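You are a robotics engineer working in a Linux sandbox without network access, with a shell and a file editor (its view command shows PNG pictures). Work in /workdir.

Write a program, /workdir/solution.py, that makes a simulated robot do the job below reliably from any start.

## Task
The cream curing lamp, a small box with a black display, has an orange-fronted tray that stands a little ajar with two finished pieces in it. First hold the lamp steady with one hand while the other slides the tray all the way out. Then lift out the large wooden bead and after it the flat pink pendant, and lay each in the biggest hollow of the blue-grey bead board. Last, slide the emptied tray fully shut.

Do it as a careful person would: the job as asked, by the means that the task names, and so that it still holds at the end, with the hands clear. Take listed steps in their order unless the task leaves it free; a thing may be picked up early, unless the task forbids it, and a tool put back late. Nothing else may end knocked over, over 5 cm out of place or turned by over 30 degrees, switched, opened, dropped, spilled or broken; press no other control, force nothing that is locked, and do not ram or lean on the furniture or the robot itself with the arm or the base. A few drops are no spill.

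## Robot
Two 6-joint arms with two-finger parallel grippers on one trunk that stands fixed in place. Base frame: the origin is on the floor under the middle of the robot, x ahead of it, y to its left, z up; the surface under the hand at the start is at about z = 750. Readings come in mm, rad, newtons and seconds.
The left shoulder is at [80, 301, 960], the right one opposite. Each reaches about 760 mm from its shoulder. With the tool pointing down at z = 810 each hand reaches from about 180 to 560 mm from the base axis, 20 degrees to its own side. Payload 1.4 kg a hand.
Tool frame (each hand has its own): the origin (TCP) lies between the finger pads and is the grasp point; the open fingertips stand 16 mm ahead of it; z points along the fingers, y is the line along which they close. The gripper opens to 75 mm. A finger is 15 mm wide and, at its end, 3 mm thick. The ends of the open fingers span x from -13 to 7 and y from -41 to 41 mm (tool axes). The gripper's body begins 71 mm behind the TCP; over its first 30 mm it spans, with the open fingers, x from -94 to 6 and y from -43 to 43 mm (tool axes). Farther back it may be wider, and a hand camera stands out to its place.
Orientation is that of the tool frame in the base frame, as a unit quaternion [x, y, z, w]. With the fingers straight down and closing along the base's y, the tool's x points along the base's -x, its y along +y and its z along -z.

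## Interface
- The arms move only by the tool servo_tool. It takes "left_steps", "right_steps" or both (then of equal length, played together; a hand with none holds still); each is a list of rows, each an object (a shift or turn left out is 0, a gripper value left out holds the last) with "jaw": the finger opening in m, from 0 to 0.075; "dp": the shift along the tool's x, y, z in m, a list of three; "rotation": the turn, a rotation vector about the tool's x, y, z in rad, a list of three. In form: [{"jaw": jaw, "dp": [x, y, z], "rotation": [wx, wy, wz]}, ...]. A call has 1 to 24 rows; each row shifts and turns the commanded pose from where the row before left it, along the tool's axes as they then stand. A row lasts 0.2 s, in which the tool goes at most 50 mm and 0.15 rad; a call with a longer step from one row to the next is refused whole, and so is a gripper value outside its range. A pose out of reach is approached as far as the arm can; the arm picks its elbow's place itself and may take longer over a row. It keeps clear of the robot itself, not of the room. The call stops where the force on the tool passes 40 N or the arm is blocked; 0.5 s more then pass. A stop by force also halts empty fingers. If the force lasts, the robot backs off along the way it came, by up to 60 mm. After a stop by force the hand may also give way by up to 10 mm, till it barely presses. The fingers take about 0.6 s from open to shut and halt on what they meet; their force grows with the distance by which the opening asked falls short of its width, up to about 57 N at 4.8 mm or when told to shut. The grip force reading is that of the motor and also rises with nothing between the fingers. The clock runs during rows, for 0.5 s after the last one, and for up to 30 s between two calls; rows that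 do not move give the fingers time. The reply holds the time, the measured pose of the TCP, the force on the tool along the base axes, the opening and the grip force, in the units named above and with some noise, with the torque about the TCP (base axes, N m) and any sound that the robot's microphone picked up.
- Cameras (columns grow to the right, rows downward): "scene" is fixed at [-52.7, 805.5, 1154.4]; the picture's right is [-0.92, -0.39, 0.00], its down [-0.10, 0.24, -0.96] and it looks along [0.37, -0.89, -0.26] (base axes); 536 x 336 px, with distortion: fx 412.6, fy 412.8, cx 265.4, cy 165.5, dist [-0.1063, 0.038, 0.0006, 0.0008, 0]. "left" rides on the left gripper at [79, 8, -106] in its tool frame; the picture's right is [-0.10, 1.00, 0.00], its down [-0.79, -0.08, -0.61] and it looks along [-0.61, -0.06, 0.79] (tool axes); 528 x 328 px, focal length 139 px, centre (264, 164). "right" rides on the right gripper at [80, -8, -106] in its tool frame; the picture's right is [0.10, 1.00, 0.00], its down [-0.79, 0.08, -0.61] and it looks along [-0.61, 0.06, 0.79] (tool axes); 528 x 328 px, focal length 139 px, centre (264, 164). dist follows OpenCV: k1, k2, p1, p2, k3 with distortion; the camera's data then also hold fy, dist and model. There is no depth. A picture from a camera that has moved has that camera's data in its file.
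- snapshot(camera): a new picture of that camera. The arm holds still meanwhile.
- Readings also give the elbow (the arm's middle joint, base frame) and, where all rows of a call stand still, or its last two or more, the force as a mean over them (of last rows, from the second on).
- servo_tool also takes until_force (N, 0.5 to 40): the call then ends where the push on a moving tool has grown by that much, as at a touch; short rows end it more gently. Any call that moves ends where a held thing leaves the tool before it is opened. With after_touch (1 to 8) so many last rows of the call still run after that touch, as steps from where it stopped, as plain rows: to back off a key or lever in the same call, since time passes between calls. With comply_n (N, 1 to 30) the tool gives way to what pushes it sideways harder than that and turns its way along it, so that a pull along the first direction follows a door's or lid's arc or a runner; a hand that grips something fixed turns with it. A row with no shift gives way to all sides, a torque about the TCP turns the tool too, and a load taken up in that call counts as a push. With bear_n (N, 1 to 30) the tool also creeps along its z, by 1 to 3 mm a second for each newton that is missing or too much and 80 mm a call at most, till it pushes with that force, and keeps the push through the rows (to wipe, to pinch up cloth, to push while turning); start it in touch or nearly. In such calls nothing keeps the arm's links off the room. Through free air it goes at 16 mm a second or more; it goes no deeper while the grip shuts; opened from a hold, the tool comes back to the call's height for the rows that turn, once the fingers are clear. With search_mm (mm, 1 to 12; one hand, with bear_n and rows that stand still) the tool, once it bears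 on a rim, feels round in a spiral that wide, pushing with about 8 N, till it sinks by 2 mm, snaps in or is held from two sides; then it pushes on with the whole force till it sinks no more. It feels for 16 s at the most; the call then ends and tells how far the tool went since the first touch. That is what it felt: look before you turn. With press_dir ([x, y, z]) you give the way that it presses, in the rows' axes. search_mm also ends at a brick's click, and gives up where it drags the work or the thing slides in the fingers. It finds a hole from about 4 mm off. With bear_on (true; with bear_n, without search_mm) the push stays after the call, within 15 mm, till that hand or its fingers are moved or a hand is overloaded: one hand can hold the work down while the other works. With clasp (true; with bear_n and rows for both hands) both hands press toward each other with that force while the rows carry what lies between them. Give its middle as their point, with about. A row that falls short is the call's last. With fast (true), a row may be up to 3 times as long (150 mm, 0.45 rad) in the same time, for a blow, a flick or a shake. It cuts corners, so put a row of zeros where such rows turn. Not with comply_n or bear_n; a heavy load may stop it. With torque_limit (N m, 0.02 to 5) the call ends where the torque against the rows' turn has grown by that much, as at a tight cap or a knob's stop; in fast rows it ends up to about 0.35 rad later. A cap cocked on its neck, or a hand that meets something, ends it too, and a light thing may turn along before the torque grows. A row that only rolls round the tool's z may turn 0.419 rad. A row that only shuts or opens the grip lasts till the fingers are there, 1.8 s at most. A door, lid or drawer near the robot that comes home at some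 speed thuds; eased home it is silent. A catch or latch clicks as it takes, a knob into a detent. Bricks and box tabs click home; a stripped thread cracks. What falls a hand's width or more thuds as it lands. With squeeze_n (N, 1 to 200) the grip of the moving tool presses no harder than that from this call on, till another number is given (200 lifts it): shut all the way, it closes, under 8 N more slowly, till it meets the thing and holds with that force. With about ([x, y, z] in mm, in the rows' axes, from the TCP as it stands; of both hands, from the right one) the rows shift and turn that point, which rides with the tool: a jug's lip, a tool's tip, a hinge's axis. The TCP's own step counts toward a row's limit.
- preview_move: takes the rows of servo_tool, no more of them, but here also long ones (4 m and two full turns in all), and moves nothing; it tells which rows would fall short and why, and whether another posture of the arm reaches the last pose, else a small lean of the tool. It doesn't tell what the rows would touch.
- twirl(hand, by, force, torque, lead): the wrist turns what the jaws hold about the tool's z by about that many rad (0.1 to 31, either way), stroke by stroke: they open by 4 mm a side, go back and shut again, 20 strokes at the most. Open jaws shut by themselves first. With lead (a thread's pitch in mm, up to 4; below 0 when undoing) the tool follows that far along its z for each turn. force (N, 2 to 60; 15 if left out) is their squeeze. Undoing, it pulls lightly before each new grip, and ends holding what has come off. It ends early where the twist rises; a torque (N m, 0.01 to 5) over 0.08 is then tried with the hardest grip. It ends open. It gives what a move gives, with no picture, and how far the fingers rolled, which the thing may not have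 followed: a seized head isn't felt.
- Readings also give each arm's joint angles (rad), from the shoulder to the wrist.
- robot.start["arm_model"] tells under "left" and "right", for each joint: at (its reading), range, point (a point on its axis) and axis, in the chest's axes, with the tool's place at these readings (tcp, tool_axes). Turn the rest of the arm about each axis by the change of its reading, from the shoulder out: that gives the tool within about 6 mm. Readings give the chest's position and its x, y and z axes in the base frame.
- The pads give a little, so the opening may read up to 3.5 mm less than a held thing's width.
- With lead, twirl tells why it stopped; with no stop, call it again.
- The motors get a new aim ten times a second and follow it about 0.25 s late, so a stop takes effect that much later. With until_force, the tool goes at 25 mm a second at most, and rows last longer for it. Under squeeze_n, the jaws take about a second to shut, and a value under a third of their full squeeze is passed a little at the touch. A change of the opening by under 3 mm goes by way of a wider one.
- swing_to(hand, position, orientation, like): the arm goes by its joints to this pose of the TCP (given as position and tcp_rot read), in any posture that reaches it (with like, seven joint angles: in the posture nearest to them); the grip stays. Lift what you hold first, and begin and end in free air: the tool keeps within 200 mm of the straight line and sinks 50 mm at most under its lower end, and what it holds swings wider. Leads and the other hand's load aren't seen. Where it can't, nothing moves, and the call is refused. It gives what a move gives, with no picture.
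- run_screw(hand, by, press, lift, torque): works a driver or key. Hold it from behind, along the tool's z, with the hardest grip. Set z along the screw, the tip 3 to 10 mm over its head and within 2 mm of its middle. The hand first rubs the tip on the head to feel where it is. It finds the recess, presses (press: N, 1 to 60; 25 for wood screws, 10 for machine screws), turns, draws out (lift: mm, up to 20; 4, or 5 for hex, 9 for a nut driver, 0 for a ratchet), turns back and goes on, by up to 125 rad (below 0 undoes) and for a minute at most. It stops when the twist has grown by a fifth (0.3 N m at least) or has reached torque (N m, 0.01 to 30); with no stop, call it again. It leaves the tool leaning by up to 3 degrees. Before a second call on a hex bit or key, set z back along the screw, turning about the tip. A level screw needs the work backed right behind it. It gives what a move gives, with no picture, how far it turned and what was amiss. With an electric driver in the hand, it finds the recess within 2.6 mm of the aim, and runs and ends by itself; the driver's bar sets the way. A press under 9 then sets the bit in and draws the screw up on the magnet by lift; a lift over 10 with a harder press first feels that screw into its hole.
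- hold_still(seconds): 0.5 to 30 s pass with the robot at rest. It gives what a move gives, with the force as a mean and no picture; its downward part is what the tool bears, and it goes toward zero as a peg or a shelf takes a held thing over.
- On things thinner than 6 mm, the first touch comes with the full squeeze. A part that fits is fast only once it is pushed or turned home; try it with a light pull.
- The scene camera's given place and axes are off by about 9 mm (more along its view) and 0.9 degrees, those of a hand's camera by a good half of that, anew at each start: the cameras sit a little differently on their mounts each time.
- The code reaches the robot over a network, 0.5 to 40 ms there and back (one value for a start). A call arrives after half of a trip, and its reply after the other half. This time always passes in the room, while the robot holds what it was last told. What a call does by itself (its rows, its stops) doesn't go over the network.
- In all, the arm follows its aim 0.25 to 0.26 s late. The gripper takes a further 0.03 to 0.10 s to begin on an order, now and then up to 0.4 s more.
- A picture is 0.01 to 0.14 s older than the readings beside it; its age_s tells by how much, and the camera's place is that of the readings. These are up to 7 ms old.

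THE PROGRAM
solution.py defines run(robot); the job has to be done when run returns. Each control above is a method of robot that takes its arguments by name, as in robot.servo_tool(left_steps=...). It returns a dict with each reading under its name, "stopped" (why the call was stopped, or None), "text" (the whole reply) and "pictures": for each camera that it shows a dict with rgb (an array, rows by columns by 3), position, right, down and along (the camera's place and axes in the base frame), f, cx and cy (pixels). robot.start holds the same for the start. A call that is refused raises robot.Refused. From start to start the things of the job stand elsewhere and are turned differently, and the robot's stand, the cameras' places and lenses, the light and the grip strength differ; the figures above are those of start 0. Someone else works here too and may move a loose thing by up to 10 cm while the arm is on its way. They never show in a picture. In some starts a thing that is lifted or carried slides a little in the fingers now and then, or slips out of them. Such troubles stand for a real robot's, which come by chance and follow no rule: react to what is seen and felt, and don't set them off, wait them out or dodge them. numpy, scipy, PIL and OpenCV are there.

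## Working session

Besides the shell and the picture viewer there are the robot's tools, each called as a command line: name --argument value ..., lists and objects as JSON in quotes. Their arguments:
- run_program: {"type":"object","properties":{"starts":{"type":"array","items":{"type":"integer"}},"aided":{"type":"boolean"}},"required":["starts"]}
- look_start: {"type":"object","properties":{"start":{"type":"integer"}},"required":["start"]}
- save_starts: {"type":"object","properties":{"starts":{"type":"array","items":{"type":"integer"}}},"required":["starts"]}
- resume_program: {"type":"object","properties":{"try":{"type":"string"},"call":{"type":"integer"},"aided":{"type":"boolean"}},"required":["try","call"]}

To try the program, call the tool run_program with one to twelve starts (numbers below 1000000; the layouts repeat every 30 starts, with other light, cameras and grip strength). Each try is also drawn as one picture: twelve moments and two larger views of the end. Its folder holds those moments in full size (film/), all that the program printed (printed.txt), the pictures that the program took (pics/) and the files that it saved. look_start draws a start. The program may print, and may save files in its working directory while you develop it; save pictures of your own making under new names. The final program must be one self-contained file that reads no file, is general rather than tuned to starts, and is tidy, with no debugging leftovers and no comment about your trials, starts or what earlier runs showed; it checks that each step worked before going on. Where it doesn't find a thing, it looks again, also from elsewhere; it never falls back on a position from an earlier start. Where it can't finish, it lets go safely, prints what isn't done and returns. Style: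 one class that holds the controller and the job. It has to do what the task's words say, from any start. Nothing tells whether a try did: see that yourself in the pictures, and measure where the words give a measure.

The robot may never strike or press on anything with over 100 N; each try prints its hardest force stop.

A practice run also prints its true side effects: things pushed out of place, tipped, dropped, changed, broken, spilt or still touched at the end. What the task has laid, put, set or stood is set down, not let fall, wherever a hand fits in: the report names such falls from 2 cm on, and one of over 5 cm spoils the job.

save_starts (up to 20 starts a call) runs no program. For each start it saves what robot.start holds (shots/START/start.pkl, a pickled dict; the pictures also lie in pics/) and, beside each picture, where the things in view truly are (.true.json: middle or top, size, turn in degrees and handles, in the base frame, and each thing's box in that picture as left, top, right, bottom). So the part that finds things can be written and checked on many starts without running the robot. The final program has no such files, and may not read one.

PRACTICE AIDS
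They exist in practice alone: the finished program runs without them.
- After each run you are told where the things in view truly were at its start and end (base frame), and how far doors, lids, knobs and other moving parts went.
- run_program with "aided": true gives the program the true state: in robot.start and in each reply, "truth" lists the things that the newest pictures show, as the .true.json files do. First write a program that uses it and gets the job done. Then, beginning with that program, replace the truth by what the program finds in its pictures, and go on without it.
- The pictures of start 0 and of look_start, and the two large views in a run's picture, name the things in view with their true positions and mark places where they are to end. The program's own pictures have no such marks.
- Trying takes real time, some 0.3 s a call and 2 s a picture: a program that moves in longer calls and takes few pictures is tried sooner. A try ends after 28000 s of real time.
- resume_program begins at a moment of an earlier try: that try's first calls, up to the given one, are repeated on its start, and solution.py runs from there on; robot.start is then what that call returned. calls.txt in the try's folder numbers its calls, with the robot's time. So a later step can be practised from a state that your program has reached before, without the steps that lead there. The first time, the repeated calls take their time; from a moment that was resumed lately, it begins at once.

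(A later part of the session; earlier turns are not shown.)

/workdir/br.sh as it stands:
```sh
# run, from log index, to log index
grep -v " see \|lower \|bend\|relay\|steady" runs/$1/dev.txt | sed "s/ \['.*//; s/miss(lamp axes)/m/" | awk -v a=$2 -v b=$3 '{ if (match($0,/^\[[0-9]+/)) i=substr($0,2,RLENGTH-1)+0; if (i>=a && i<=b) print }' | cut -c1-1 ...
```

View /tmp/m.png

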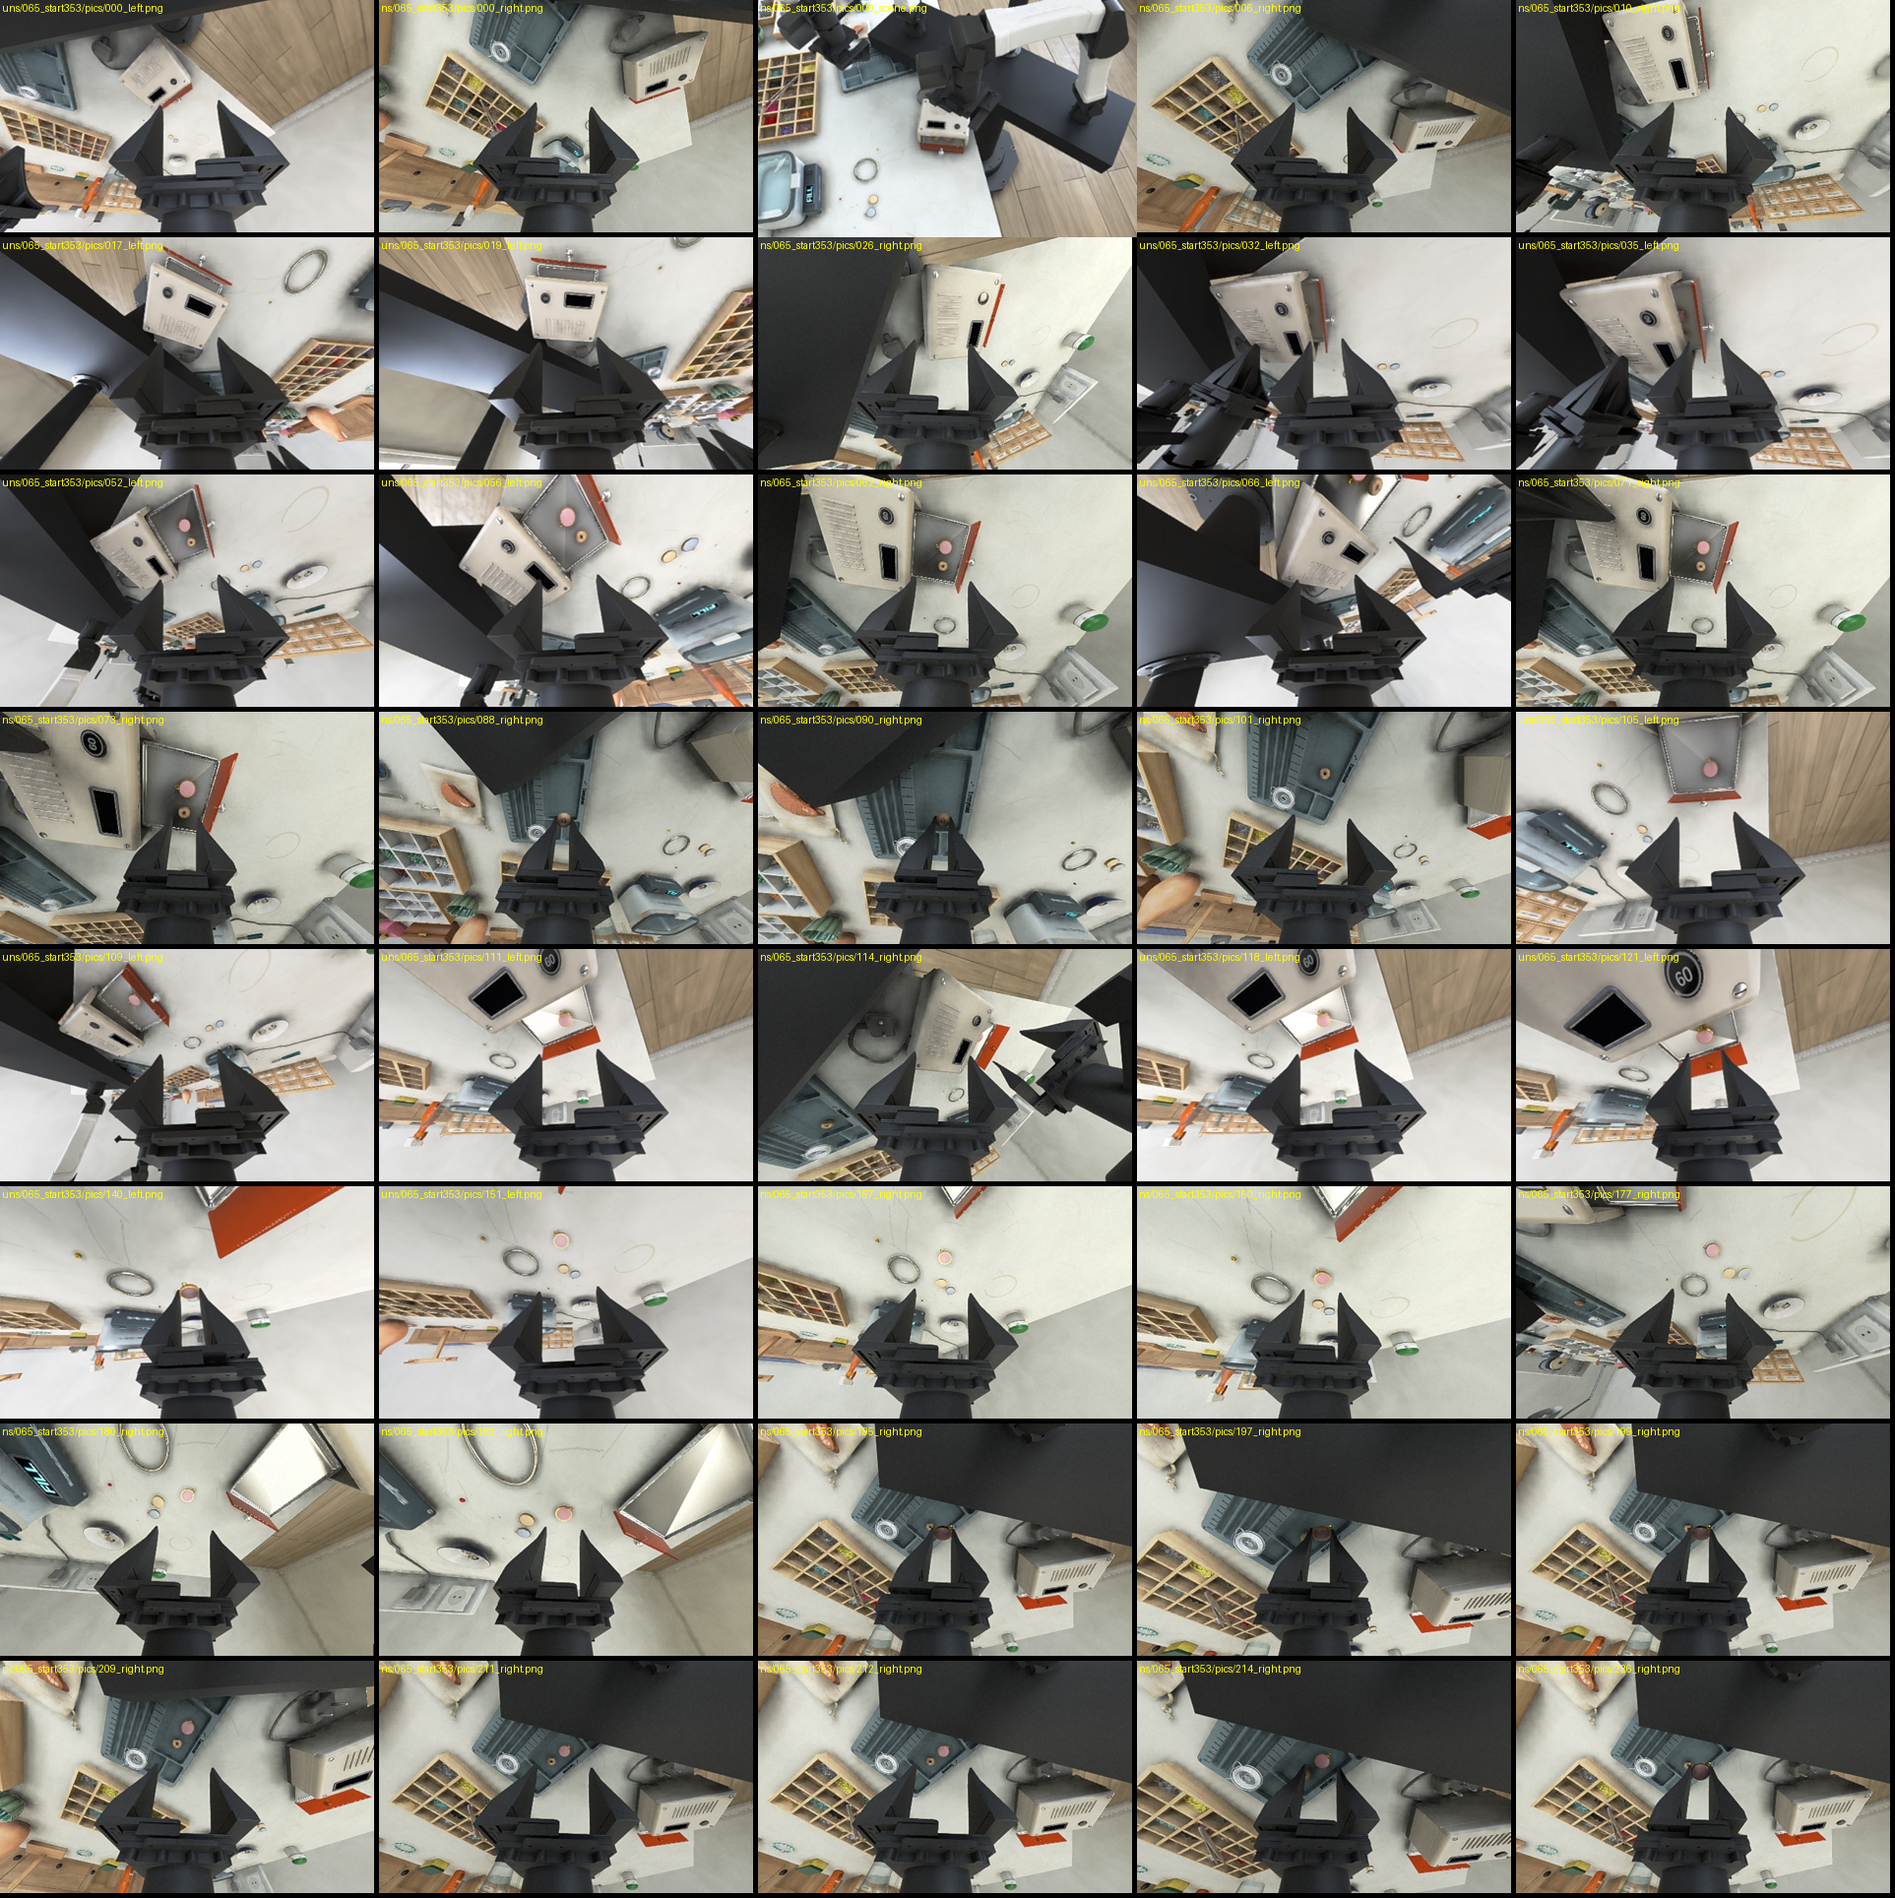

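```bash
cd /workdir; cat t70.py; echo ----; cat t72.py; for d in runs/*; do s=${d##*start}; l=$((s%30)); if [ $l = 27 -o $l = 23 -o $l = 14 -o $l = 21 ]; then echo -n "$(basename $d)($l$([ -f $d/log.pkl ] && echo D)) "; fi; done
```

```text
import pickle,sys,numpy as np
log=pickle.load(open(f'/workdir/runs/{sys.argv[1]}/log.pkl','rb'))
last={}
for i,(n,k,r) in enumerate(log):
    for t in (r.get('truth') or []) if isinstance(r,dict) and r.get('pictures') else []:
        if t['name'] in('uv resin lamp plug','uv resin lamp cord','uv resin lamp'):
            key=(tuple(np.round(t['centre'])),t.get('yaw') and round(t['yaw']))
            if last.get(t['name'])!=key: print(i,round(r.get('time_s',0)),t['name'],key)
            last[t['name']]=key
----
import pickle,sys,numpy as np
log=pickle.load(open(f'/workdir/runs/{sys.argv[1]}/log.pkl','rb'))
c=-1
for i,(n,k,r) in enumerate(log):
    if n not in('state','note','piece'): c+=1
    else: continue
    if r.get('pictures'):
        o=[(t['name'][-4:],np.round(t['centre'],1).tolist(),t.get('yaw')) for t in r.get('truth') or [] if t['name'] in('uv resin lamp plug','uv resin lamp cord')]
        if o: print(i,'call',c,o)
005_start27(27D) 009_start27(27D) 012_start27(27D) 014_start27(27D) 015_start27(27) 016_start27(27) 017_start27(27D) 019_start14(14D) 020_start14(14D) 020_start21(21D) 020_start23(23D) 021_start14(14) 022_start14(14) 023_start14(14) 024_start21(21) 025_start21(21) 026_start14(14) 027_start14(14) 028_start14(14) 029_start14(14D) 029_start21(21D) 030_start14(14D) 030_start21(21D) 030_start27(27D) 031_start27(27) 032_start27(27) 033_start14(14D) 033_start21(21D) 033_start27(27D) 034_start104(14D) 035_start173(23D) 035_start177(27D) 041_start314(14) 044_start321(21) 044_start323(23) 044_start327(27) 045_start323(23D)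 045_start327(27D) 046_start327(27) 047_start323(23) 048_start323(23) 049_start323(23) 050_start323(23D) 050_start327(27D) 051_start314(14D) 051_start321(21D) 051_start323(23D) 051_start327(27D) 052_start314(14D) 052_start327(27D) 053_start327(27) 054_start327(27) 055_start327(27) 056_start327(27) 057_start327(27) 058_start327(27) 059_start327(27) 061_start327(27) 062_start327(27) 063_start344(14) 065_start351(21) 065_start353(23) 065_start357(27) 
```

```bash
cd /workdir; for r in 053 054 055 056 057 058 059 061 062; do d=runs/${r}_start327; echo "== $r $(wc -l < $d/solution.py)"; if [ $(wc -l < $d/solution.py) -lt 60 ]; then cat $d/solution.py; else tail -22 $d/solution.py | grep -A22 "def dev_main"; fi; head -c 500 $d/printed.txt; tail -1 $d/calls.txt; done
```

```text
== 053 4
def run(robot):
    for c in ("left","right","scene"):
        r=robot.snapshot(camera=c)
        print(c,[(t['name'],t['centre'],t.get('yaw'),t.get('tilt')) for t in r['truth'] if 'plug' in t['name'] or t['name']=='uv resin lamp'])
left [('uv resin lamp', [322.0, -10.0, 790.0], 153.0, 0), ('uv resin lamp plug', [283.0, -96.0, 774.0], 134.0, 173)]
right [('uv resin lamp', [322.0, -10.0, 790.0], 153.0, 0), ('uv resin lamp plug', [283.0, -96.0, 774.0], 134.0, 173)]
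scene [('uv resin lamp', [322.0, -10.0, 790.0], 153.0, 0), ('uv resin lamp plug', [283.0, -96.0, 774.0], 134.0, 173)]
133 273.5 s snapshot
== 054 4
def run(robot):
    for c in ("left","right","scene"):
        r=robot.snapshot(camera=c)
        print(c,[(t['name'],t['centre'],t.get('yaw'),t.get('tilt')) for t in r['truth'] if 'plug' in t['name'] or t['name']=='uv resin lamp'])
left [('uv resin lamp', [322.0, -10.0, 790.0], 153.0, 0), ('uv resin lamp plug', [283.0, -96.0, 774.0], 134.0, 173)]
right [('uv resin lamp', [322.0, -10.0, 790.0], 153.0, 0), ('uv resin lamp plug', [283.0, -96.0, 774.0], 134.0, 173)]
scene [('uv resin lamp', [322.0, -10.0, 790.0], 153.0, 0), ('uv resin lamp plug', [283.0, -96.0, 774.0], 134.0, 173)]
130 269.0 s snapshot
== 055 7

def run(robot):
    if 8.0: r=robot.servo_tool(right_steps=[{"dp":[0,0,8.0/3000]}]*3); print(r['right_position'],r['right_contact_force'])
    for n,k in [('servo_tool', {'left_steps': [{'dp': [0.0008119345941963583, 8.77105164706487e-06, 0.0022464101771766725], 'rotation': [0.0004550045041458736, 0.0002891174866032117, -0.0011890298635386669]}, {'dp': [0.0019569598992848266, 2.2830979764539112e-05, 0.005425572211496563], 'rotation': [0.0011090701207245941, 0.0006903735427512211, -0.0028592518254834955]}, {'dp': [0.0019508970533490065, 3.0138033356673216e-05, 0.005429107767525249], 'rotation': [0.0011230402167154905, 0.0006802174578799104, -0.0028450541903902813]}, {'dp': [0.0008058800155408641, 1.608626993083279e-05, 0.002249939855051383], 'rotation': [0.0004689948872748234, 0.00027895193854229346, -0.0011747819007044778]}]}), ('servo_tool', {'left_steps': [{'dp': [0.000502006505918912, 0.0001084423504828276, 0.0012375389085491164], 'rotation': [4.2222912518951396e-05, 0.0012274555320874734, 0.00034849502450508616]}, {'dp':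 [0.0013033818682160908, 0.0002860253771104347, 0.003242846435720006], 'rotation': [0.00010517838347768656, 0.003192638494368255, 0.0009234346495118693]}, {'dp': [0.0015860927396543119, 0.00035696942548222904, 0.004015690728025693], 'rotation': [0.00012044592578341017, 0.003911085208254642, 0.0011617925092288787]}, {'dp': [0.0010182159743758984, 0.0003408805584304543, 0.0033203913963706674], 'rotation': [-0.00021007000173600002, 0.0016737634147028198, 0.000955676144112576]}, {'dp': [0.00032701342896690173, 0.00014208873378850184, 0.0012849684603820526], 'rotation': [-0.0001530781374232664, 0.0002850787846770796, 0.0003686916609557381]}]}), ('servo_tool', {'left_steps': [{'dp': [5.584417841599172e-05, -2.533590015315751e-05, 0.0004080841472630779], 'rotation': [9.792802657354979e-05, 1.782042447836996e-05, -0.000466922778375371]}, {'dp': [-9.15197322684865e-05, -2.227764208819651e-05, 0.0011852341034317407], 'rotation': [0.0004694316469239541, 6.836478951899575e-05, -0.0005973237784841937]}, {'dp': [-0.00015149348481755402, -2.6375116531531424e-05, 0.0016267313992655743], 'rotation': [0.0006628517062838258, 9.694034263734503e-05, -0.000763100202810779]}, {'dp': [0.00014546758934083162, -1.7513393986907126e-06, 0.0015414410447896067], 'rotation': [0.000417056026209319, 7.327808962964413e-05, 0.00023069526987611085]}, {'dp': [0.00020601925616058175, -1.907383161732486e-05, 0.0010998886239011042], 'rotation': [0.00022289123442402847, 4.5360490525674115e-05, -9.59949320696027e-05]}, {'dp': [7.539706191977193e-05, -6.880447664515105e-06, 0.0004026108275290116], 'rotation': [8.156845045954395e-05, 1.6606284749518835e-05, -3.513198144238508e-05]}]}), ('servo_tool', {'left_steps': [{'dp': [-0.0006756728831918448, 0.0002085072248491439, -0.0027375298555641614], 'rotation': [0.0006017783733951007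, -0.002988524529511371, 0.0011867096782690629]}]}), ('servo_tool', {'left_steps': [{'jaw': 0.0}], 'squeeze_n': 12.0}), ('servo_tool', {'left_steps': [{'dp': [-0.0014173565104181152, 0.002380823763140659, -0.006558406550962059], 'rotation': [-0.010543218695247259, 0.0022557013689513553, 0.0031120013130617845]}, {'dp': [-0.0010968971997726757, 0.0013794898161002497, -0.004276109385948183], 'rotation': [-0.00495706527746986, 0.0013537402197537113, 0.001972734428788786]}, {'dp': [-0.0014715481161709247, 0.0005364872478478363, -0.004792889626314107], 'rotation': [-0.0027928364484450905, 0.0010432490999558509, 0.0015586340393134628]}, {'dp': [-0.0014373919554320149, 0.0005476298171039955, -0.004801384789985793], 'rotation': [-0.0028219890428907084, 0.0010448349852989589, 0.001483475680946882]}, {'dp': [-0.0009395598863537643, 0.0003921068346411355, -0.0035462726393833692], 'rotation': [-0.0021569366600752396, 0.0007647337338417496, 0.0007868614929243261]}, {'dp': [-0.00034272395628360934, 0.00014668888369320391, -0.0012980239237113244], 'rotation': [-0.0007902122837597639, 0.00028041499078033347, 0.0002884765737104979]}]})]:
        r=getattr(robot,n)(**k)
        t=[(t['centre'],t.get('tilt')) for t in robot.snapshot(camera='right')['truth'] if 'plug' in t['name']]
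        print(r['left_position'],r['left_contact_force'],r['right_position'],r['right_contact_force'],t)
[311.0, -48.0, 851.2] [-0.9, -3.9, 12.9]
[362.3, 103.0, 801.4] [-1.8, 0.0, 1.1] [311.0, -48.0, 851.2] [-1.5, -3.3, 13.4] [([283.0, -96.0, 774.0], 173)]
[364.5, 101.6, 789.3] [-1.6, -0.2, 2.4] [311.0, -48.0, 851.2] [-1.8, -3.5, 13.2] [([283.0, -96.0, 774.0], 173)]
[363.6, 101.9, 782.2] [-0.9, 0.1, 1.8] [311.1, -48.0, 851.2] [-1.7, -4.0, 12.7] [([283.0, -96.0, 774.0], 173)]
[363.0, 101.6, 782.3] [-2.4, 1.2, 1.1] [311.1, -48.0, 851.2] [-1.9, -3.6, 13.3] [([283.0, -96.0, 774.0], 173)]
[363.3, 102.0,137 274.4 s snapshot
== 056 9

def run(robot):
    robot.hold_still(seconds=5)
    print([(t['centre'],t.get('tilt')) for t in robot.snapshot(camera='right')['truth'] if 'plug' in t['name']])
    if 0.0: r=robot.servo_tool(right_steps=[{"dp":[0,0,0.0/3000]}]*3); print(r['right_position'],r['right_contact_force'])
    for n,k in [('servo_tool', {'left_steps': [{'dp': [0.0008119345941963583, 8.77105164706487e-06, 0.0022464101771766725], 'rotation': [0.0004550045041458736, 0.0002891174866032117, -0.0011890298635386669]}, {'dp': [0.0019569598992848266, 2.2830979764539112e-05, 0.005425572211496563], 'rotation': [0.0011090701207245941, 0.0006903735427512211, -0.0028592518254834955]}, {'dp': [0.0019508970533490065, 3.0138033356673216e-05, 0.005429107767525249], 'rotation': [0.0011230402167154905, 0.0006802174578799104, -0.0028450541903902813]}, {'dp': [0.0008058800155408641, 1.608626993083279e-05, 0.002249939855051383], 'rotation': [0.0004689948872748234, 0.00027895193854229346, -0.0011747819007044778]}]}), ('servo_tool', {'left_steps': [{'dp': [0.000502006505918912, 0.0001084423504828276, 0.0012375389085491164], 'rotation': [4.2222912518951396e-05, 0.0012274555320874734, 0.00034849502450508616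]}, {'dp': [0.0013033818682160908, 0.0002860253771104347, 0.003242846435720006], 'rotation': [0.00010517838347768656, 0.003192638494368255, 0.0009234346495118693]}, {'dp': [0.0015860927396543119, 0.00035696942548222904, 0.004015690728025693], 'rotation': [0.00012044592578341017, 0.003911085208254642, 0.0011617925092288787]}, {'dp': [0.0010182159743758984, 0.0003408805584304543, 0.0033203913963706674], 'rotation': [-0.00021007000173600002, 0.0016737634147028198, 0.000955676144112576]}, {'dp': [0.00032701342896690173, 0.00014208873378850184, 0.0012849684603820526], 'rotation': [-0.0001530781374232664, 0.0002850787846770796, 0.0003686916609557381]}]}), ('servo_tool', {'left_steps': [{'dp': [5.584417841599172e-05, -2.533590015315751e-05, 0.0004080841472630779], 'rotation': [9.792802657354979e-05, 1.782042447836996e-05, -0.000466922778375371]}, {'dp': [-9.15197322684865e-05, -2.227764208819651e-05, 0.0011852341034317407], 'rotation': [0.0004694316469239541, 6.836478951899575e-05, -0.0005973237784841937]}, {'dp': [-0.00015149348481755402, -2.6375116531531424e-05, 0.0016267313992655743], 'rotation': [0.0006628517062838258, 9.694034263734503e-05, -0.000763100202810779]}, {'dp': [0.00014546758934083162, -1.7513393986907126e-06, 0.0015414410447896067], 'rotation': [0.000417056026209319, 7.327808962964413e-05, 0.00023069526987611085]}, {'dp': [0.00020601925616058175, -1.907383161732486e-05, 0.0010998886239011042], 'rotation': [0.00022289123442402847, 4.5360490525674115e-05, -9.59949320696027e-05]}, {'dp': [7.539706191977193e-05, -6.880447664515105e-06, 0.0004026108275290116], 'rotation': [8.156845045954395e-05, 1.6606284749518835e-05, -3.513198144238508e-05]}]})]:
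        r=getattr(robot,n)(**k)
        t=[(t['centre'],t.get('tilt')) for t in robot.snapshot(camera='right')['truth'] if 'plug' in t['name']]
        print(r['left_position'],r['left_contact_force'],r['right_position'],r['right_contact_force'],t)
[([281.0, -101.0, 774.0], 172)]
[362.3, 102.9, 802.2] [-0.1, -0.9, 0.9] [311.2, -48.2, 851.6] [0.5, -0.4, 8.5] [([281.0, -101.0, 774.0], 172)]
[363.6, 102.1, 788.5] [0.0, -0.9, 1.4] [311.4, -48.4, 851.5] [1.1, 0.0, 9.8] [([281.0, -101.0, 774.0], 172)]
[363.7, 101.1, 783.8] [0.0, 0.0, 2.0] [311.2, -48.2, 851.6] [0.8, -0.3, 8.1] [([281.0, -101.0, 774.0], 172)]
132 273.5 s snapshot
== 057 12

def run(robot):
    def show(): print([(t['centre'],t.get('tilt')) for t in robot.snapshot(camera='scene')['truth'] if 'plug' in t['name'] or t['name'] in ('uv resin lamp','uv lamp start key','uv lamp tray')])
    robot.hold_still(seconds=15)
    show()
    if 0.0: r=robot.servo_tool(right_steps=[{"dp":[0,0,0.0/3000]}]*3); print(r['right_position'],r['right_contact_force'])
    for n,k in [('servo_tool', {'right_steps': [{'jaw': 0.0}]}), ('servo_tool', {'right_steps': [{'dp': [-0.0006753926338601235, -0.0011703016378438451, 0.004483021209754429], 'rotation': [-0.0008891682099992435, -0.00031972678553182746, -0.0003030276837024697]}, {'dp': [-0.0013497682364376274, -0.002358529975273918, 0.008966962863000073], 'rotation': [-0.0017504395364280557, -0.0006426183687444214, -0.0006108270549743511]}, {'dp': [-0.0006724986867907757, -0.0011920452773543605, 0.004483014080711947], 'rotation': [-0.0008627056421367738, -0.00032274320069915837, -0.00030773418584828337]}]}), ('servo_tool', {'right_steps': [{'dp': [-6.292203255929874e-05, 0.00013410560656962724, 0.0005387400119916608], 'rotation': [-0.00032954777789920205, -3.250400834959699e-05, -6.346754095343045e-05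]}, {'dp': [-0.00034242587302852197, -0.0006695642716612139, 0.0023899069763655668], 'rotation': [-4.802371942197462e-05, -0.00016394597517440282, -9.884378115055708e-05]}, {'dp': [-0.0005122206663465894, -0.0010029349356814833, 0.00357877029957973], 'rotation': [-7.445250787937351e-05, -0.00024525508473424577, -0.00014913290360857008]}, {'dp': [-0.0006036329420299532, -0.0011844596645471613, 0.004224355813917051], 'rotation': [-9.177764183379026e-05, -0.00028913375683373133, -0.00017772480308804928]}, {'dp': [-0.0006028648187400816, -0.0011860830569735009, 0.004227246800060304], 'rotation': [-9.603040177030844e-05, -0.00028895754826213665, -0.00017963080027757613]}, {'dp': [-0.0005103666734780069, -0.0010068542532580681, 0.0035857593438040044], 'rotation': [-8.471858935628771e-05, -0.0002448298219758258, -0.00015373543542272596]}, {'dp': [-0.0003405722655174293, -0.00067348527051801, 0.002396909155985803], 'rotation': [-5.828838110735144e-05, -0.00016352091519847005, -0.0001034477928977771]}, {'dp': [-0.00011947666709375305, -0.00023664851609156055, 0.0008418601624136582], 'rotation': [-2.0786273224820675e-05, -5.740786476368588e-05, -3.646165458427791e-05]}]})]:
        r=getattr(robot,n)(**k)
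        t=[(t['centre'],t.get('tilt')) for t in robot.snapshot(camera='right')['truth'] if 'plug' in t['name']]
        print(r['left_position'],r['left_contact_force'],r['right_position'],r['right_contact_force'],t)
    for i in range(8):
        robot.hold_still(seconds=1); show()
[([322.0, -10.0, 790.0], 0), ([376.0, 93.0, 768.0], None), ([300.0, 35.0, 829.0], None), ([281.0, -137.0, 771.0], 1)]
[361.3, 101.4, 871.6] [1.5, -1.4, -0.6] [311.1, -48.4, 884.6] [1.4, -0.3, 0.4] [([281.0, -137.0, 771.0], 1)]
[361.3, 101.4, 871.7] [1.5, -1.9, -1.1] [311.2, -48.0, 867.6] [-0.3, -1.0, 2.3] [([281.0, -137.0, 771.0], 1)]
[361.4, 101.5, 871.7] [1.2, -1.8, 0.5] [311.2, -48.7, 851.6] [1.0, -0.2, 8.0] [([281.0, -137.0, 771.0], 1)]
[([322.0, -10.0, 790.0], 0), ([376.0, 93.0, 768.0], Non142 288.6 s snapshot
== 058 9

def run(robot):
    def show(): print([(t['centre'],t.get('tilt')) for t in robot.snapshot(camera='scene')['truth'] if 'plug' in t['name'] or t['name'] in ('uv resin lamp','uv lamp start key')])
    robot.servo_tool(right_steps=[{"dp":[0.004216265632594031, 0.006841896768650135, 0.0022036327205289296]}]*3)
    for n,k in [('servo_tool', {'right_steps': [{'jaw': 0.0}]}), ('servo_tool', {'right_steps': [{'dp': [-0.0006753926338601235, -0.0011703016378438451, 0.004483021209754429], 'rotation': [-0.0008891682099992435, -0.00031972678553182746, -0.0003030276837024697]}, {'dp': [-0.0013497682364376274, -0.002358529975273918, 0.008966962863000073], 'rotation': [-0.0017504395364280557, -0.0006426183687444214, -0.0006108270549743511]}, {'dp': [-0.0006724986867907757, -0.0011920452773543605, 0.004483014080711947], 'rotation': [-0.0008627056421367738, -0.00032274320069915837, -0.00030773418584828337]}]}), ('servo_tool', {'right_steps': [{'dp': [-6.292203255929874e-05, 0.00013410560656962724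, 0.0005387400119916608], 'rotation': [-0.00032954777789920205, -3.250400834959699e-05, -6.346754095343045e-05]}, {'dp': [-0.00034242587302852197, -0.0006695642716612139, 0.0023899069763655668], 'rotation': [-4.802371942197462e-05, -0.00016394597517440282, -9.884378115055708e-05]}, {'dp': [-0.0005122206663465894, -0.0010029349356814833, 0.00357877029957973], 'rotation': [-7.445250787937351e-05, -0.00024525508473424577, -0.00014913290360857008]}, {'dp': [-0.0006036329420299532, -0.0011844596645471613, 0.004224355813917051], 'rotation': [-9.177764183379026e-05, -0.00028913375683373133, -0.00017772480308804928]}, {'dp': [-0.0006028648187400816, -0.0011860830569735009, 0.004227246800060304], 'rotation': [-9.603040177030844e-05, -0.00028895754826213665, -0.00017963080027757613]}, {'dp': [-0.0005103666734780069, -0.0010068542532580681, 0.0035857593438040044], 'rotation': [-8.471858935628771e-05, -0.0002448298219758258, -0.00015373543542272596]}, {'dp': [-0.0003405722655174293, -0.00067348527051801, 0.002396909155985803], 'rotation': [-5.828838110735144e-05, -0.00016352091519847005, -0.0001034477928977771]}, {'dp': [-0.00011947666709375305, -0.00023664851609156055, 0.0008418601624136582], 'rotation': [-2.0786273224820675e-05, -5.740786476368588e-05, -3.646165458427791e-05]}]})]:
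        r=getattr(robot,n)(**k)
    print(r['right_position'],r['right_contact_force'])
    for i in range(4):
        robot.hold_still(seconds=5); show()
[322.3, -27.0, 851.9] [-0.4, -1.3, 8.0]
[([322.0, -10.0, 790.0], 0), ([300.0, 35.0, 829.0], None), ([281.0, -99.0, 774.0], 172)]
[([322.0, -10.0, 790.0], 0), ([300.0, 35.0, 829.0], None), ([281.0, -99.0, 774.0], 172)]
[([322.0, -10.0, 790.0], 0), ([300.0, 35.0, 829.0], None), ([281.0, -99.0, 774.0], 172)]
[([322.0, -10.0, 790.0], 0), ([300.0, 35.0, 829.0], None), ([281.0, -99.0, 774.0], 172)]
130 283.8 s snapshot
== 059 8

def run(robot):
    def show(): print([(t['centre'],t.get('tilt')) for t in robot.snapshot(camera='scene')['truth'] if 'plug' in t['name'] or t['name'] in ('uv resin lamp','uv lamp start key','uv lamp tray')])
    for n,k in [('servo_tool', {'right_steps': [{'jaw': 0.0}]}), ('servo_tool', {'right_steps': [{'dp': [-0.0006753926338601235, -0.0011703016378438451, 0.004483021209754429], 'rotation': [-0.0008891682099992435, -0.00031972678553182746, -0.0003030276837024697]}, {'dp': [-0.0013497682364376274, -0.002358529975273918, 0.008966962863000073], 'rotation': [-0.0017504395364280557, -0.0006426183687444214, -0.0006108270549743511]}, {'dp': [-0.0006724986867907757, -0.0011920452773543605, 0.004483014080711947], 'rotation': [-0.0008627056421367738, -0.00032274320069915837, -0.00030773418584828337]}]}), ('servo_tool', {'right_steps': [{'dp': [-6.292203255929874e-05, 0.00013410560656962724, 0.0005387400119916608], 'rotation': [-0.00032954777789920205, -3.250400834959699e-05, -6.346754095343045e-05]}, {'dp': [-0.00034242587302852197, -0.0006695642716612139, 0.0023899069763655668], 'rotation': [-4.802371942197462e-05, -0.00016394597517440282, -9.884378115055708e-05]}, {'dp': [-0.0005122206663465894, -0.0010029349356814833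, 0.00357877029957973], 'rotation': [-7.445250787937351e-05, -0.00024525508473424577, -0.00014913290360857008]}, {'dp': [-0.0006036329420299532, -0.0011844596645471613, 0.004224355813917051], 'rotation': [-9.177764183379026e-05, -0.00028913375683373133, -0.00017772480308804928]}, {'dp': [-0.0006028648187400816, -0.0011860830569735009, 0.004227246800060304], 'rotation': [-9.603040177030844e-05, -0.00028895754826213665, -0.00017963080027757613]}, {'dp': [-0.0018536885317645738, -0.0031963688782190892, 0.0028697822469339767], 'rotation': [-8.471858935628771e-05, -0.0002448298219758258, -0.00015373543542272596]}, {'dp': [-0.0016838941238039962, -0.0028629998954790314, 0.0016809320591157752], 'rotation': [-5.828838110735144e-05, -0.00016352091519847005, -0.0001034477928977771]}, {'dp': [-0.00146279852538032, -0.002426163141052582, 0.00012588306554363056], 'rotation': [-2.0786273224820675e-05, -5.740786476368588e-05, -3.646165458427791e-05]}]})]:
        r=getattr(robot,n)(**k)
    print(r['right_position'],r['right_contact_force'])
    for i in range(6):
        robot.hold_still(seconds=5); show()
[310.9, -50.7, 851.6] [0.9, 1.0, 6.8]
[([322.0, -10.0, 790.0], 0), ([376.0, 93.0, 768.0], None), ([300.0, 35.0, 829.0], None), ([281.0, -137.0, 771.0], 1)]
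[([322.0, -10.0, 790.0], 0), ([376.0, 93.0, 768.0], None), ([300.0, 35.0, 829.0], None), ([281.0, -102.0, 774.0], 171)]
[([322.0, -10.0, 790.0], 0), ([376.0, 93.0, 768.0], None), ([300.0, 35.0, 829.0], None), ([281.0, -102.0, 774.0], 171)]
[([322.0, -10.0, 790.0], 0), ([376.0, 93.0, 768.0], None), ([300.0, 35.0, 829.0], None), ([281.0, -102.0133 294.0 s snapshot
== 061 4
def run(robot):
    for i in range(16):
        r=robot.hold_still(seconds=10)
        print(r['time_s'],r['right_contact_force'],[(t['centre'],t.get('tilt')) for t in robot.snapshot(camera='left')['truth']+robot.snapshot(camera='right')['truth'] if 'plug' in t['name'] or t['name']=='uv resin lamp'][:2])
74.1 [-2.1, -1.7, 9.8] [([322.0, -11.0, 790.0], 0), ([281.0, -137.0, 771.0], 1)]
84.7 [-2.5, -2.2, 10.1] [([322.0, -11.0, 790.0], 0), ([281.0, -137.0, 771.0], 1)]
95.3 [-2.8, -3.7, 10.2] [([322.0, -11.0, 790.0], 0), ([281.0, -137.0, 771.0], 1)]
106.0 [-2.9, -2.0, 10.6] [([322.0, -10.0, 790.0], 0), ([283.0, -100.0, 774.0], 171)]
116.6 [-2.4, -3.3, 11.0] [([322.0, -10.0, 790.0], 0), ([283.0, -100.0, 774.0], 171)]
127.2 [-2.4, -2.3, 10.8] [([322.0, -10.0, 790.0], 0), ([283.0, -100.0, 774.0], 171)]
72 233.4 s snapshot
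== 062 9
import numpy as np
from scipy.spatial.transform import Rotation
def run(robot):
    R=Rotation.from_quat(robot.start['right_tcp_rot']).as_matrix() if 'right_tcp_rot' in robot.start else Rotation.from_quat(robot.hold_still(seconds=0.5)['right_tcp_rot']).as_matrix()
    d=R.T@np.array([-0.70,-0.71,0])*6/3000
    r=robot.servo_tool(right_steps=[{'dp':d.tolist()}]*3); print(r['right_position'],r['right_contact_force'])
    for i in range(12):
        r=robot.hold_still(seconds=10)
        print(r['time_s'],r['right_position'],r['right_contact_force'],[(t['centre'],t.get('tilt')) for t in robot.snapshot(camera='left')['truth'] if 'plug' in t['name'] or t['name']=='uv resin lamp'][:2])
[282.4, -36.0, 848.7] [-1.9, -0.5, 10.0]
75.2 [282.5, -36.1, 848.7] [-1.1, -1.3, 10.0] [([322.0, -11.0, 790.0], 0), ([281.0, -137.0, 771.0], 1)]
85.8 [282.6, -36.1, 848.7] [-1.7, -0.5, 9.7] [([322.0, -11.0, 790.0], 0), ([281.0, -137.0, 771.0], 1)]
96.4 [282.6, -36.1, 848.7] [-1.7, -1.3, 9.3] [([322.0, -11.0, 790.0], 0), ([281.0, -137.0, 771.0], 1)]
106.9 [282.7, -36.1, 848.7] [-1.7, -0.5, 9.8] [([322.0, -11.0, 790.0], 0), ([281.0, -137.0, 771.0], 1)]
117.5 [282.7, -36.0, 848.7] [-2.2, -0.7, 9.6]49 191.5 s snapshot
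```

```bash
cd /workdir; cat runs/062_start327/printed.txt; for r in 035_start173 045_start323 050_start323 051_start323 020_start23; do echo == $r; python3 t70.py $r | grep -v cord | head -8; grep -h "hold \|leaned\|under way\|pick \|front " runs/$r/dev.txt | sed 's/miss(lamp axes)/m/' | cut -c1-110 | head -14; done; for r in 047 048 049; do tail -n 12 runs/${r}_start323/solution.py | cut -c1-250; cat runs/${r}_start323/printed.txt | cut -c1-200 | head; done
```

```text
[282.4, -36.0, 848.7] [-1.9, -0.5, 10.0]
75.2 [282.5, -36.1, 848.7] [-1.1, -1.3, 10.0] [([322.0, -11.0, 790.0], 0), ([281.0, -137.0, 771.0], 1)]
85.8 [282.6, -36.1, 848.7] [-1.7, -0.5, 9.7] [([322.0, -11.0, 790.0], 0), ([281.0, -137.0, 771.0], 1)]
96.4 [282.6, -36.1, 848.7] [-1.7, -1.3, 9.3] [([322.0, -11.0, 790.0], 0), ([281.0, -137.0, 771.0], 1)]
106.9 [282.7, -36.1, 848.7] [-1.7, -0.5, 9.8] [([322.0, -11.0, 790.0], 0), ([281.0, -137.0, 771.0], 1)]
117.5 [282.7, -36.0, 848.7] [-2.2, -0.7, 9.6] [([322.0, -10.0, 790.0], 0), ([286.0, -100.0, 774.0], 172)]
128.1 [282.7, -36.0, 848.7] [-1.8, -1.4, 9.4] [([322.0, -10.0, 790.0], 0), ([286.0, -100.0, 774.0], 172)]
138.7 [282.7, -35.9, 848.7] [-2.9, -1.1, 8.8] [([322.0, -10.0, 790.0], 0), ([286.0, -100.0, 774.0], 172)]
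149.2 [282.8, -35.9, 848.6] [-2.2, -0.7, 9.5] [([322.0, -10.0, 790.0], 0), ([286.0, -100.0, 774.0], 172)]
159.8 [282.8, -35.8, 848.6] [-3.3, -2.0, 9.4] [([322.0, -10.0, 790.0], 0), ([286.0, -100.0, 774.0], 172)]
170.4 [282.8, -35.8, 848.6] [-1.9, -1.0, 9.3] [([322.0, -10.0, 790.0], 0), ([286.0, -100.0, 774.0], 172)]
180.9 [282.9, -35.7, 848.6] [-2.8, -2.0, 7.9] [([322.0, -10.0, 790.0], 0), ([286.0, -100.0, 774.0], 172)]
191.5 [282.9, -35.7, 848.6] [-1.7, -0.9, 9.2] [([322.0, -10.0, 790.0], 0), ([286.0, -100.0, 774.0], 172)]
== 035_start173
0 0 uv resin lamp ((np.float64(273.0), np.float64(-35.0), np.float64(790.0)), 118)
0 0 uv resin lamp plug ((np.float64(194.0), np.float64(-149.0), np.float64(771.0)), -134)
59 0 uv resin lamp plug ((np.float64(192.0), np.float64(-140.0), np.float64(771.0)), -131)
[34 t58] hold right m [0.9 0.8 1. ] F [-2.3  5.6 17.2] slant 16.2 w 0.0
[45 t69] under way left m [ 0.3 -1.7  0.3] F [6.7 2.8 0.5] slant 4.3 w 40.0
[48 t74] leaned left m [0.6 4.6 0.5] F [5.9 5.  0.9] slant 3.3 w 40.2
[50 t76] leaned left m [ 0.3  4.9 -0.4] F [2.4 4.1 1.2] slant 3.3 w 40.2
[84 t118] pick right m [ 0.1  0.7 -4.1] F [ 0.8 -0.8  0. ] slant 5.7 w 34.8
[137 t172] pick right m [ 0.8  0.8 -0.6] F [ 1.4 -2.8  1.2] slant 5.7 w 43.4
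[195 t237] front left m [-0.3  1.6 -1.8] F [-1.1  0.3  1.4] slant 20.6 w 0.0
[199 t246] leaned left m [ 0.5 -0.6  1. ] F [-4.7 -5.4 -0.6] slant 19.0 w 0.0
== 045_start323
0 0 uv resin lamp ((np.float64(273.0), np.float64(-35.0), np.float64(790.0)), 118)
0 0 uv resin lamp plug ((np.float64(194.0), np.float64(-149.0), np.float64(771.0)), -134)
[34 t52] hold right m [ 0.4 -0.7  2.7] F [-3.7  5.4 15. ] slant 14.6 w 0.0
[47 t63] under way left m [ 1.8 -2.1 -1.8] F [4.7 3.5 0.5] slant 6.2 w 40.0
[50 t70] leaned left m [-0.5  3.1  0.4] F [4.9 5.2 0.9] slant 6.3 w 40.3
[85 t110] pick right m [-0.1 -0.8 -4.7] F [-1.4  4.4 -0.2] slant 0.0 w 34.9
[140 t162] pick right m [ 0.1 -0.3 -2. ] F [ 1.2 -4.4 -0.1] slant 5.7 w 43.2
[190 t214] front left m [ 1.   0.8 -1.8] F [2.1 2.9 1.8] slant 29.2 w 0.0
[195 t224] leaned left m [ 1.4 -1.8  0.2] F [-6.6 -4.7 -1.2] slant 17.2 w 0.0
== 050_start323
0 0 uv resin lamp ((np.float64(273.0), np.float64(-35.0), np.float64(790.0)), 118)
0 0 uv resin lamp plug ((np.float64(194.0), np.float64(-149.0), np.float64(771.0)), -134)
[32 t57] hold right m [-0.5 -0.7  1.8] F [-1.8  4.8 15.4] slant 14.8 w 0.0
[47 t71] under way left m [-1.  -3.7  1. ] F [ 7.   4.2 -0.3] slant 7.6 w 40.0
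[50 t78] leaned left m [-0.5  3.1  0.4] F [2.8 3.7 0.1] slant 9.2 w 40.0
[80 t128] hold left m [-0.1  0.4  0.5] F [ 2.2  1.2 10.7] slant 29.0 w 0.0
[94 t136] pick right m [ 0.7 -0.9 -2.3] F [-0.1  1.4  0.8] slant 5.7 w 34.9
[151 t206] pick right m [ 0.8 -0.   0.4] F [-1.6  4.2  1. ] slant 5.7 w 43.5
[195 t257] front left m [ 0.1  1.2 -0.2] F [-1.1  0.   1.6] slant 17.4 w 0.0
[199 t266] leaned left m [ 1.4 -0.4  1.2] F [-5.1 -4.2 -0.9] slant 18.9 w 0.0
== 051_start323
0 0 uv resin lamp ((np.float64(273.0), np.float64(-35.0), np.float64(790.0)), 118)
0 0 uv resin lamp plug ((np.float64(194.0), np.float64(-149.0), np.float64(771.0)), -134)
59 0 uv resin lamp plug ((np.float64(193.0), np.float64(-141.0), np.float64(771.0)), -130)
[32 t58] hold right m [ 0.2 -0.8  1.8] F [-5.   6.8 15.5] slant 15.7 w 0.0
[45 t70] under way left m [-0.2 -1.8 -0.3] F [6.8 4.4 1. ] slant 5.3 w 40.0
[48 t77] leaned left m [-0.8  3.7  0.9] F [5.5 4.9 0.9] slant 4.6 w 40.3
[50 t79] leaned left m [-0.6  3.6  1.5] F [-0.2  2.7  1.3] slant 4.6 w 40.3
[80 t130] hold left m [-0.4 -0.1  0.7] F [3.  1.9 9.1] slant 28.7 w 0.0
[92 t138] pick right m [ 1.3  1.5 -2.5] F [ 0.5 -2.1  0.3] slant 5.7 w 34.9
[148 t217] hold right m [-0.2 -0.9  0.9] F [-2.6  4.1  9.7] slant 21.9 w 0.6
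[163 t227] pick left m [ 0.4  1.9 -0.8] F [-4.3 -0.7  0.6] slant 17.2 w 42.9
[221 t298] pick right m [-0.2  1.1  1.6] F [-0.5 -1.3  1. ] slant 11.5 w 43.2
[246 t326] pick right m [-0.3  1.9  1.2] F [-0.3 -5.4  0.5] slant 11.5 w 43.2
[296 t384] front left m [-0.1 -0.  -0.1] F [4.6 4.4 1.5] slant 25.0 w 0.0
[300 t393] leaned left m [ 0.8 -0.   1.3] F [-5.6 -5.  -1.8] slant 18.3 w 0.0
== 020_start23
0 0 uv resin lamp ((np.float64(273.0), np.float64(-35.0), np.float64(790.0)), 118)
0 0 uv resin lamp plug ((np.float64(194.0), np.float64(-149.0), np.float64(771.0)), -134)
[33 t53] hold right m [0.3 0.4 1.2] F [-2.1  6.5 18. ] slant 15.8 w 0.0
[44 t64] under way left m [-0.6 -1.7  0.8] F [4.6 2.2 0.8] slant 5.1 w 40.1
[47 t70] leaned left m [-1.5  2.7  0.1] F [6.2 5.3 0.4] slant 4.8 w 40.1
[80 t107] pick right m [-0.3 -0.3 -3.5] F [-0.   1.3  0.6] slant 0.0 w 34.8
[129 t159] pick right m [ 0.7  0.9 -0.1] F [ 0.2 -0.6 -0.9] slant 5.7 w 43.2
[174 t208] front left m [ 0.1 -1.   0.3] F [ 0.7 -0.8  1.5] slant 30.4 w 0.0
[178 t217] leaned left m [-1.1 -0.5  1.9] F [ 1.  -2.3  1. ] slant 20.3 w 0.0
    out={}
    for t in T:
        if t['name'] in ('uv resin lamp plug','uv resin lamp','uv resin lamp cord','large wooden bead'):
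            out[t['name']]=(t['centre'],t['yaw'],t.get('tilt'),t.get('foot_top_z'))
    print('   ',tag,out)
def tell(r):
    print(r['time_s'],r['right_position'],r['right_gripper_width'],r['right_grasp_force'],r['right_contact_force'],r['stopped'])
def run(robot):
    tell(robot.start)
    show(robot,'a')
    tell(robot.servo_tool(right_steps=[{'jaw':0.0}],squeeze_n=12))
    show(robot,'s12')
114.0 [381.7, 19.6, 793.6] 34.9 0.1 [-0.1, 0.7, 1.2] None
Traceback (most recent call last):
  File "solution.py", line 16, in run
    show(robot,'a')
    ~~~~^^^^^^^^^^^
  File "solution.py", line 10, in show
    out={}
def tell(r):
    print(r['time_s'],r['right_position'],r['right_gripper_width'],r['right_grasp_force'],r['right_contact_force'],r['stopped'])
def run(robot):
    tell(robot.start)
    show(robot,'a')
    tell(robot.servo_tool(right_steps=[{'jaw':0.0}],squeeze_n=12))
    show(robot,'s12')
114.0 [381.7, 19.6, 793.6] 34.9 0.1 [-0.1, 0.7, 1.2] None
    a {'uv resin lamp': ([273.0, -35.0, 790.0], 118.0, 0, [750.0, 829.0]), 'large wooden bead': ([386.0, 1.0, 771.0], 118.0, 0, [764.0, 778.0]), 'uv resin lamp cord': ([214.0, -148.0, 770.0], None, No
116.1 [380.9, 19.3, 793.5] 17.9 12.5 [1.5, 1.6, -0.3] None
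    s12 {'uv resin lamp': ([273.0, -35.0, 790.0], 118.0, 0, [750.0, 829.0]), 'large wooden bead': ([386.0, 0.0, 771.0], 119.0, 0, [764.0, 779.0]), 'uv resin lamp cord': ([214.0, -148.0, 770.0], None, 
    Image.fromarray(r['pictures'][cam]['rgb']).save(f'x_{tag}.png')
    T=r['truth']+robot.snapshot(camera='scene')['truth']
    out={}
    for t in T:
        if t['name'] in ('uv resin lamp plug','uv resin lamp','uv resin lamp cord','large wooden bead'):
            out[t['name']]=(t['centre'],t.get('yaw'),t.get('tilt'),t.get('foot_top_z'))
    print('   ',tag,out)
def tell(r):
    print(r['time_s'],r['right_position'],r['right_gripper_width'],r['right_grasp_force'],r['right_contact_force'],r['stopped'])
def run(robot):
    tell(robot.start)
    show(robot,'a')
117.2 [382.6, 17.7, 805.7] 17.9 13.4 [0.4, 1.6, -1.8] None
    a {'uv resin lamp': ([273.0, -35.0, 790.0], 118.0, 0, [750.0, 829.0]), 'large wooden bead': ([387.0, 1.0, 782.0], 118.0, 0, [775.0, 790.0]), 'uv resin lamp cord': ([208.0, -148.0, 763.0], None, No
```

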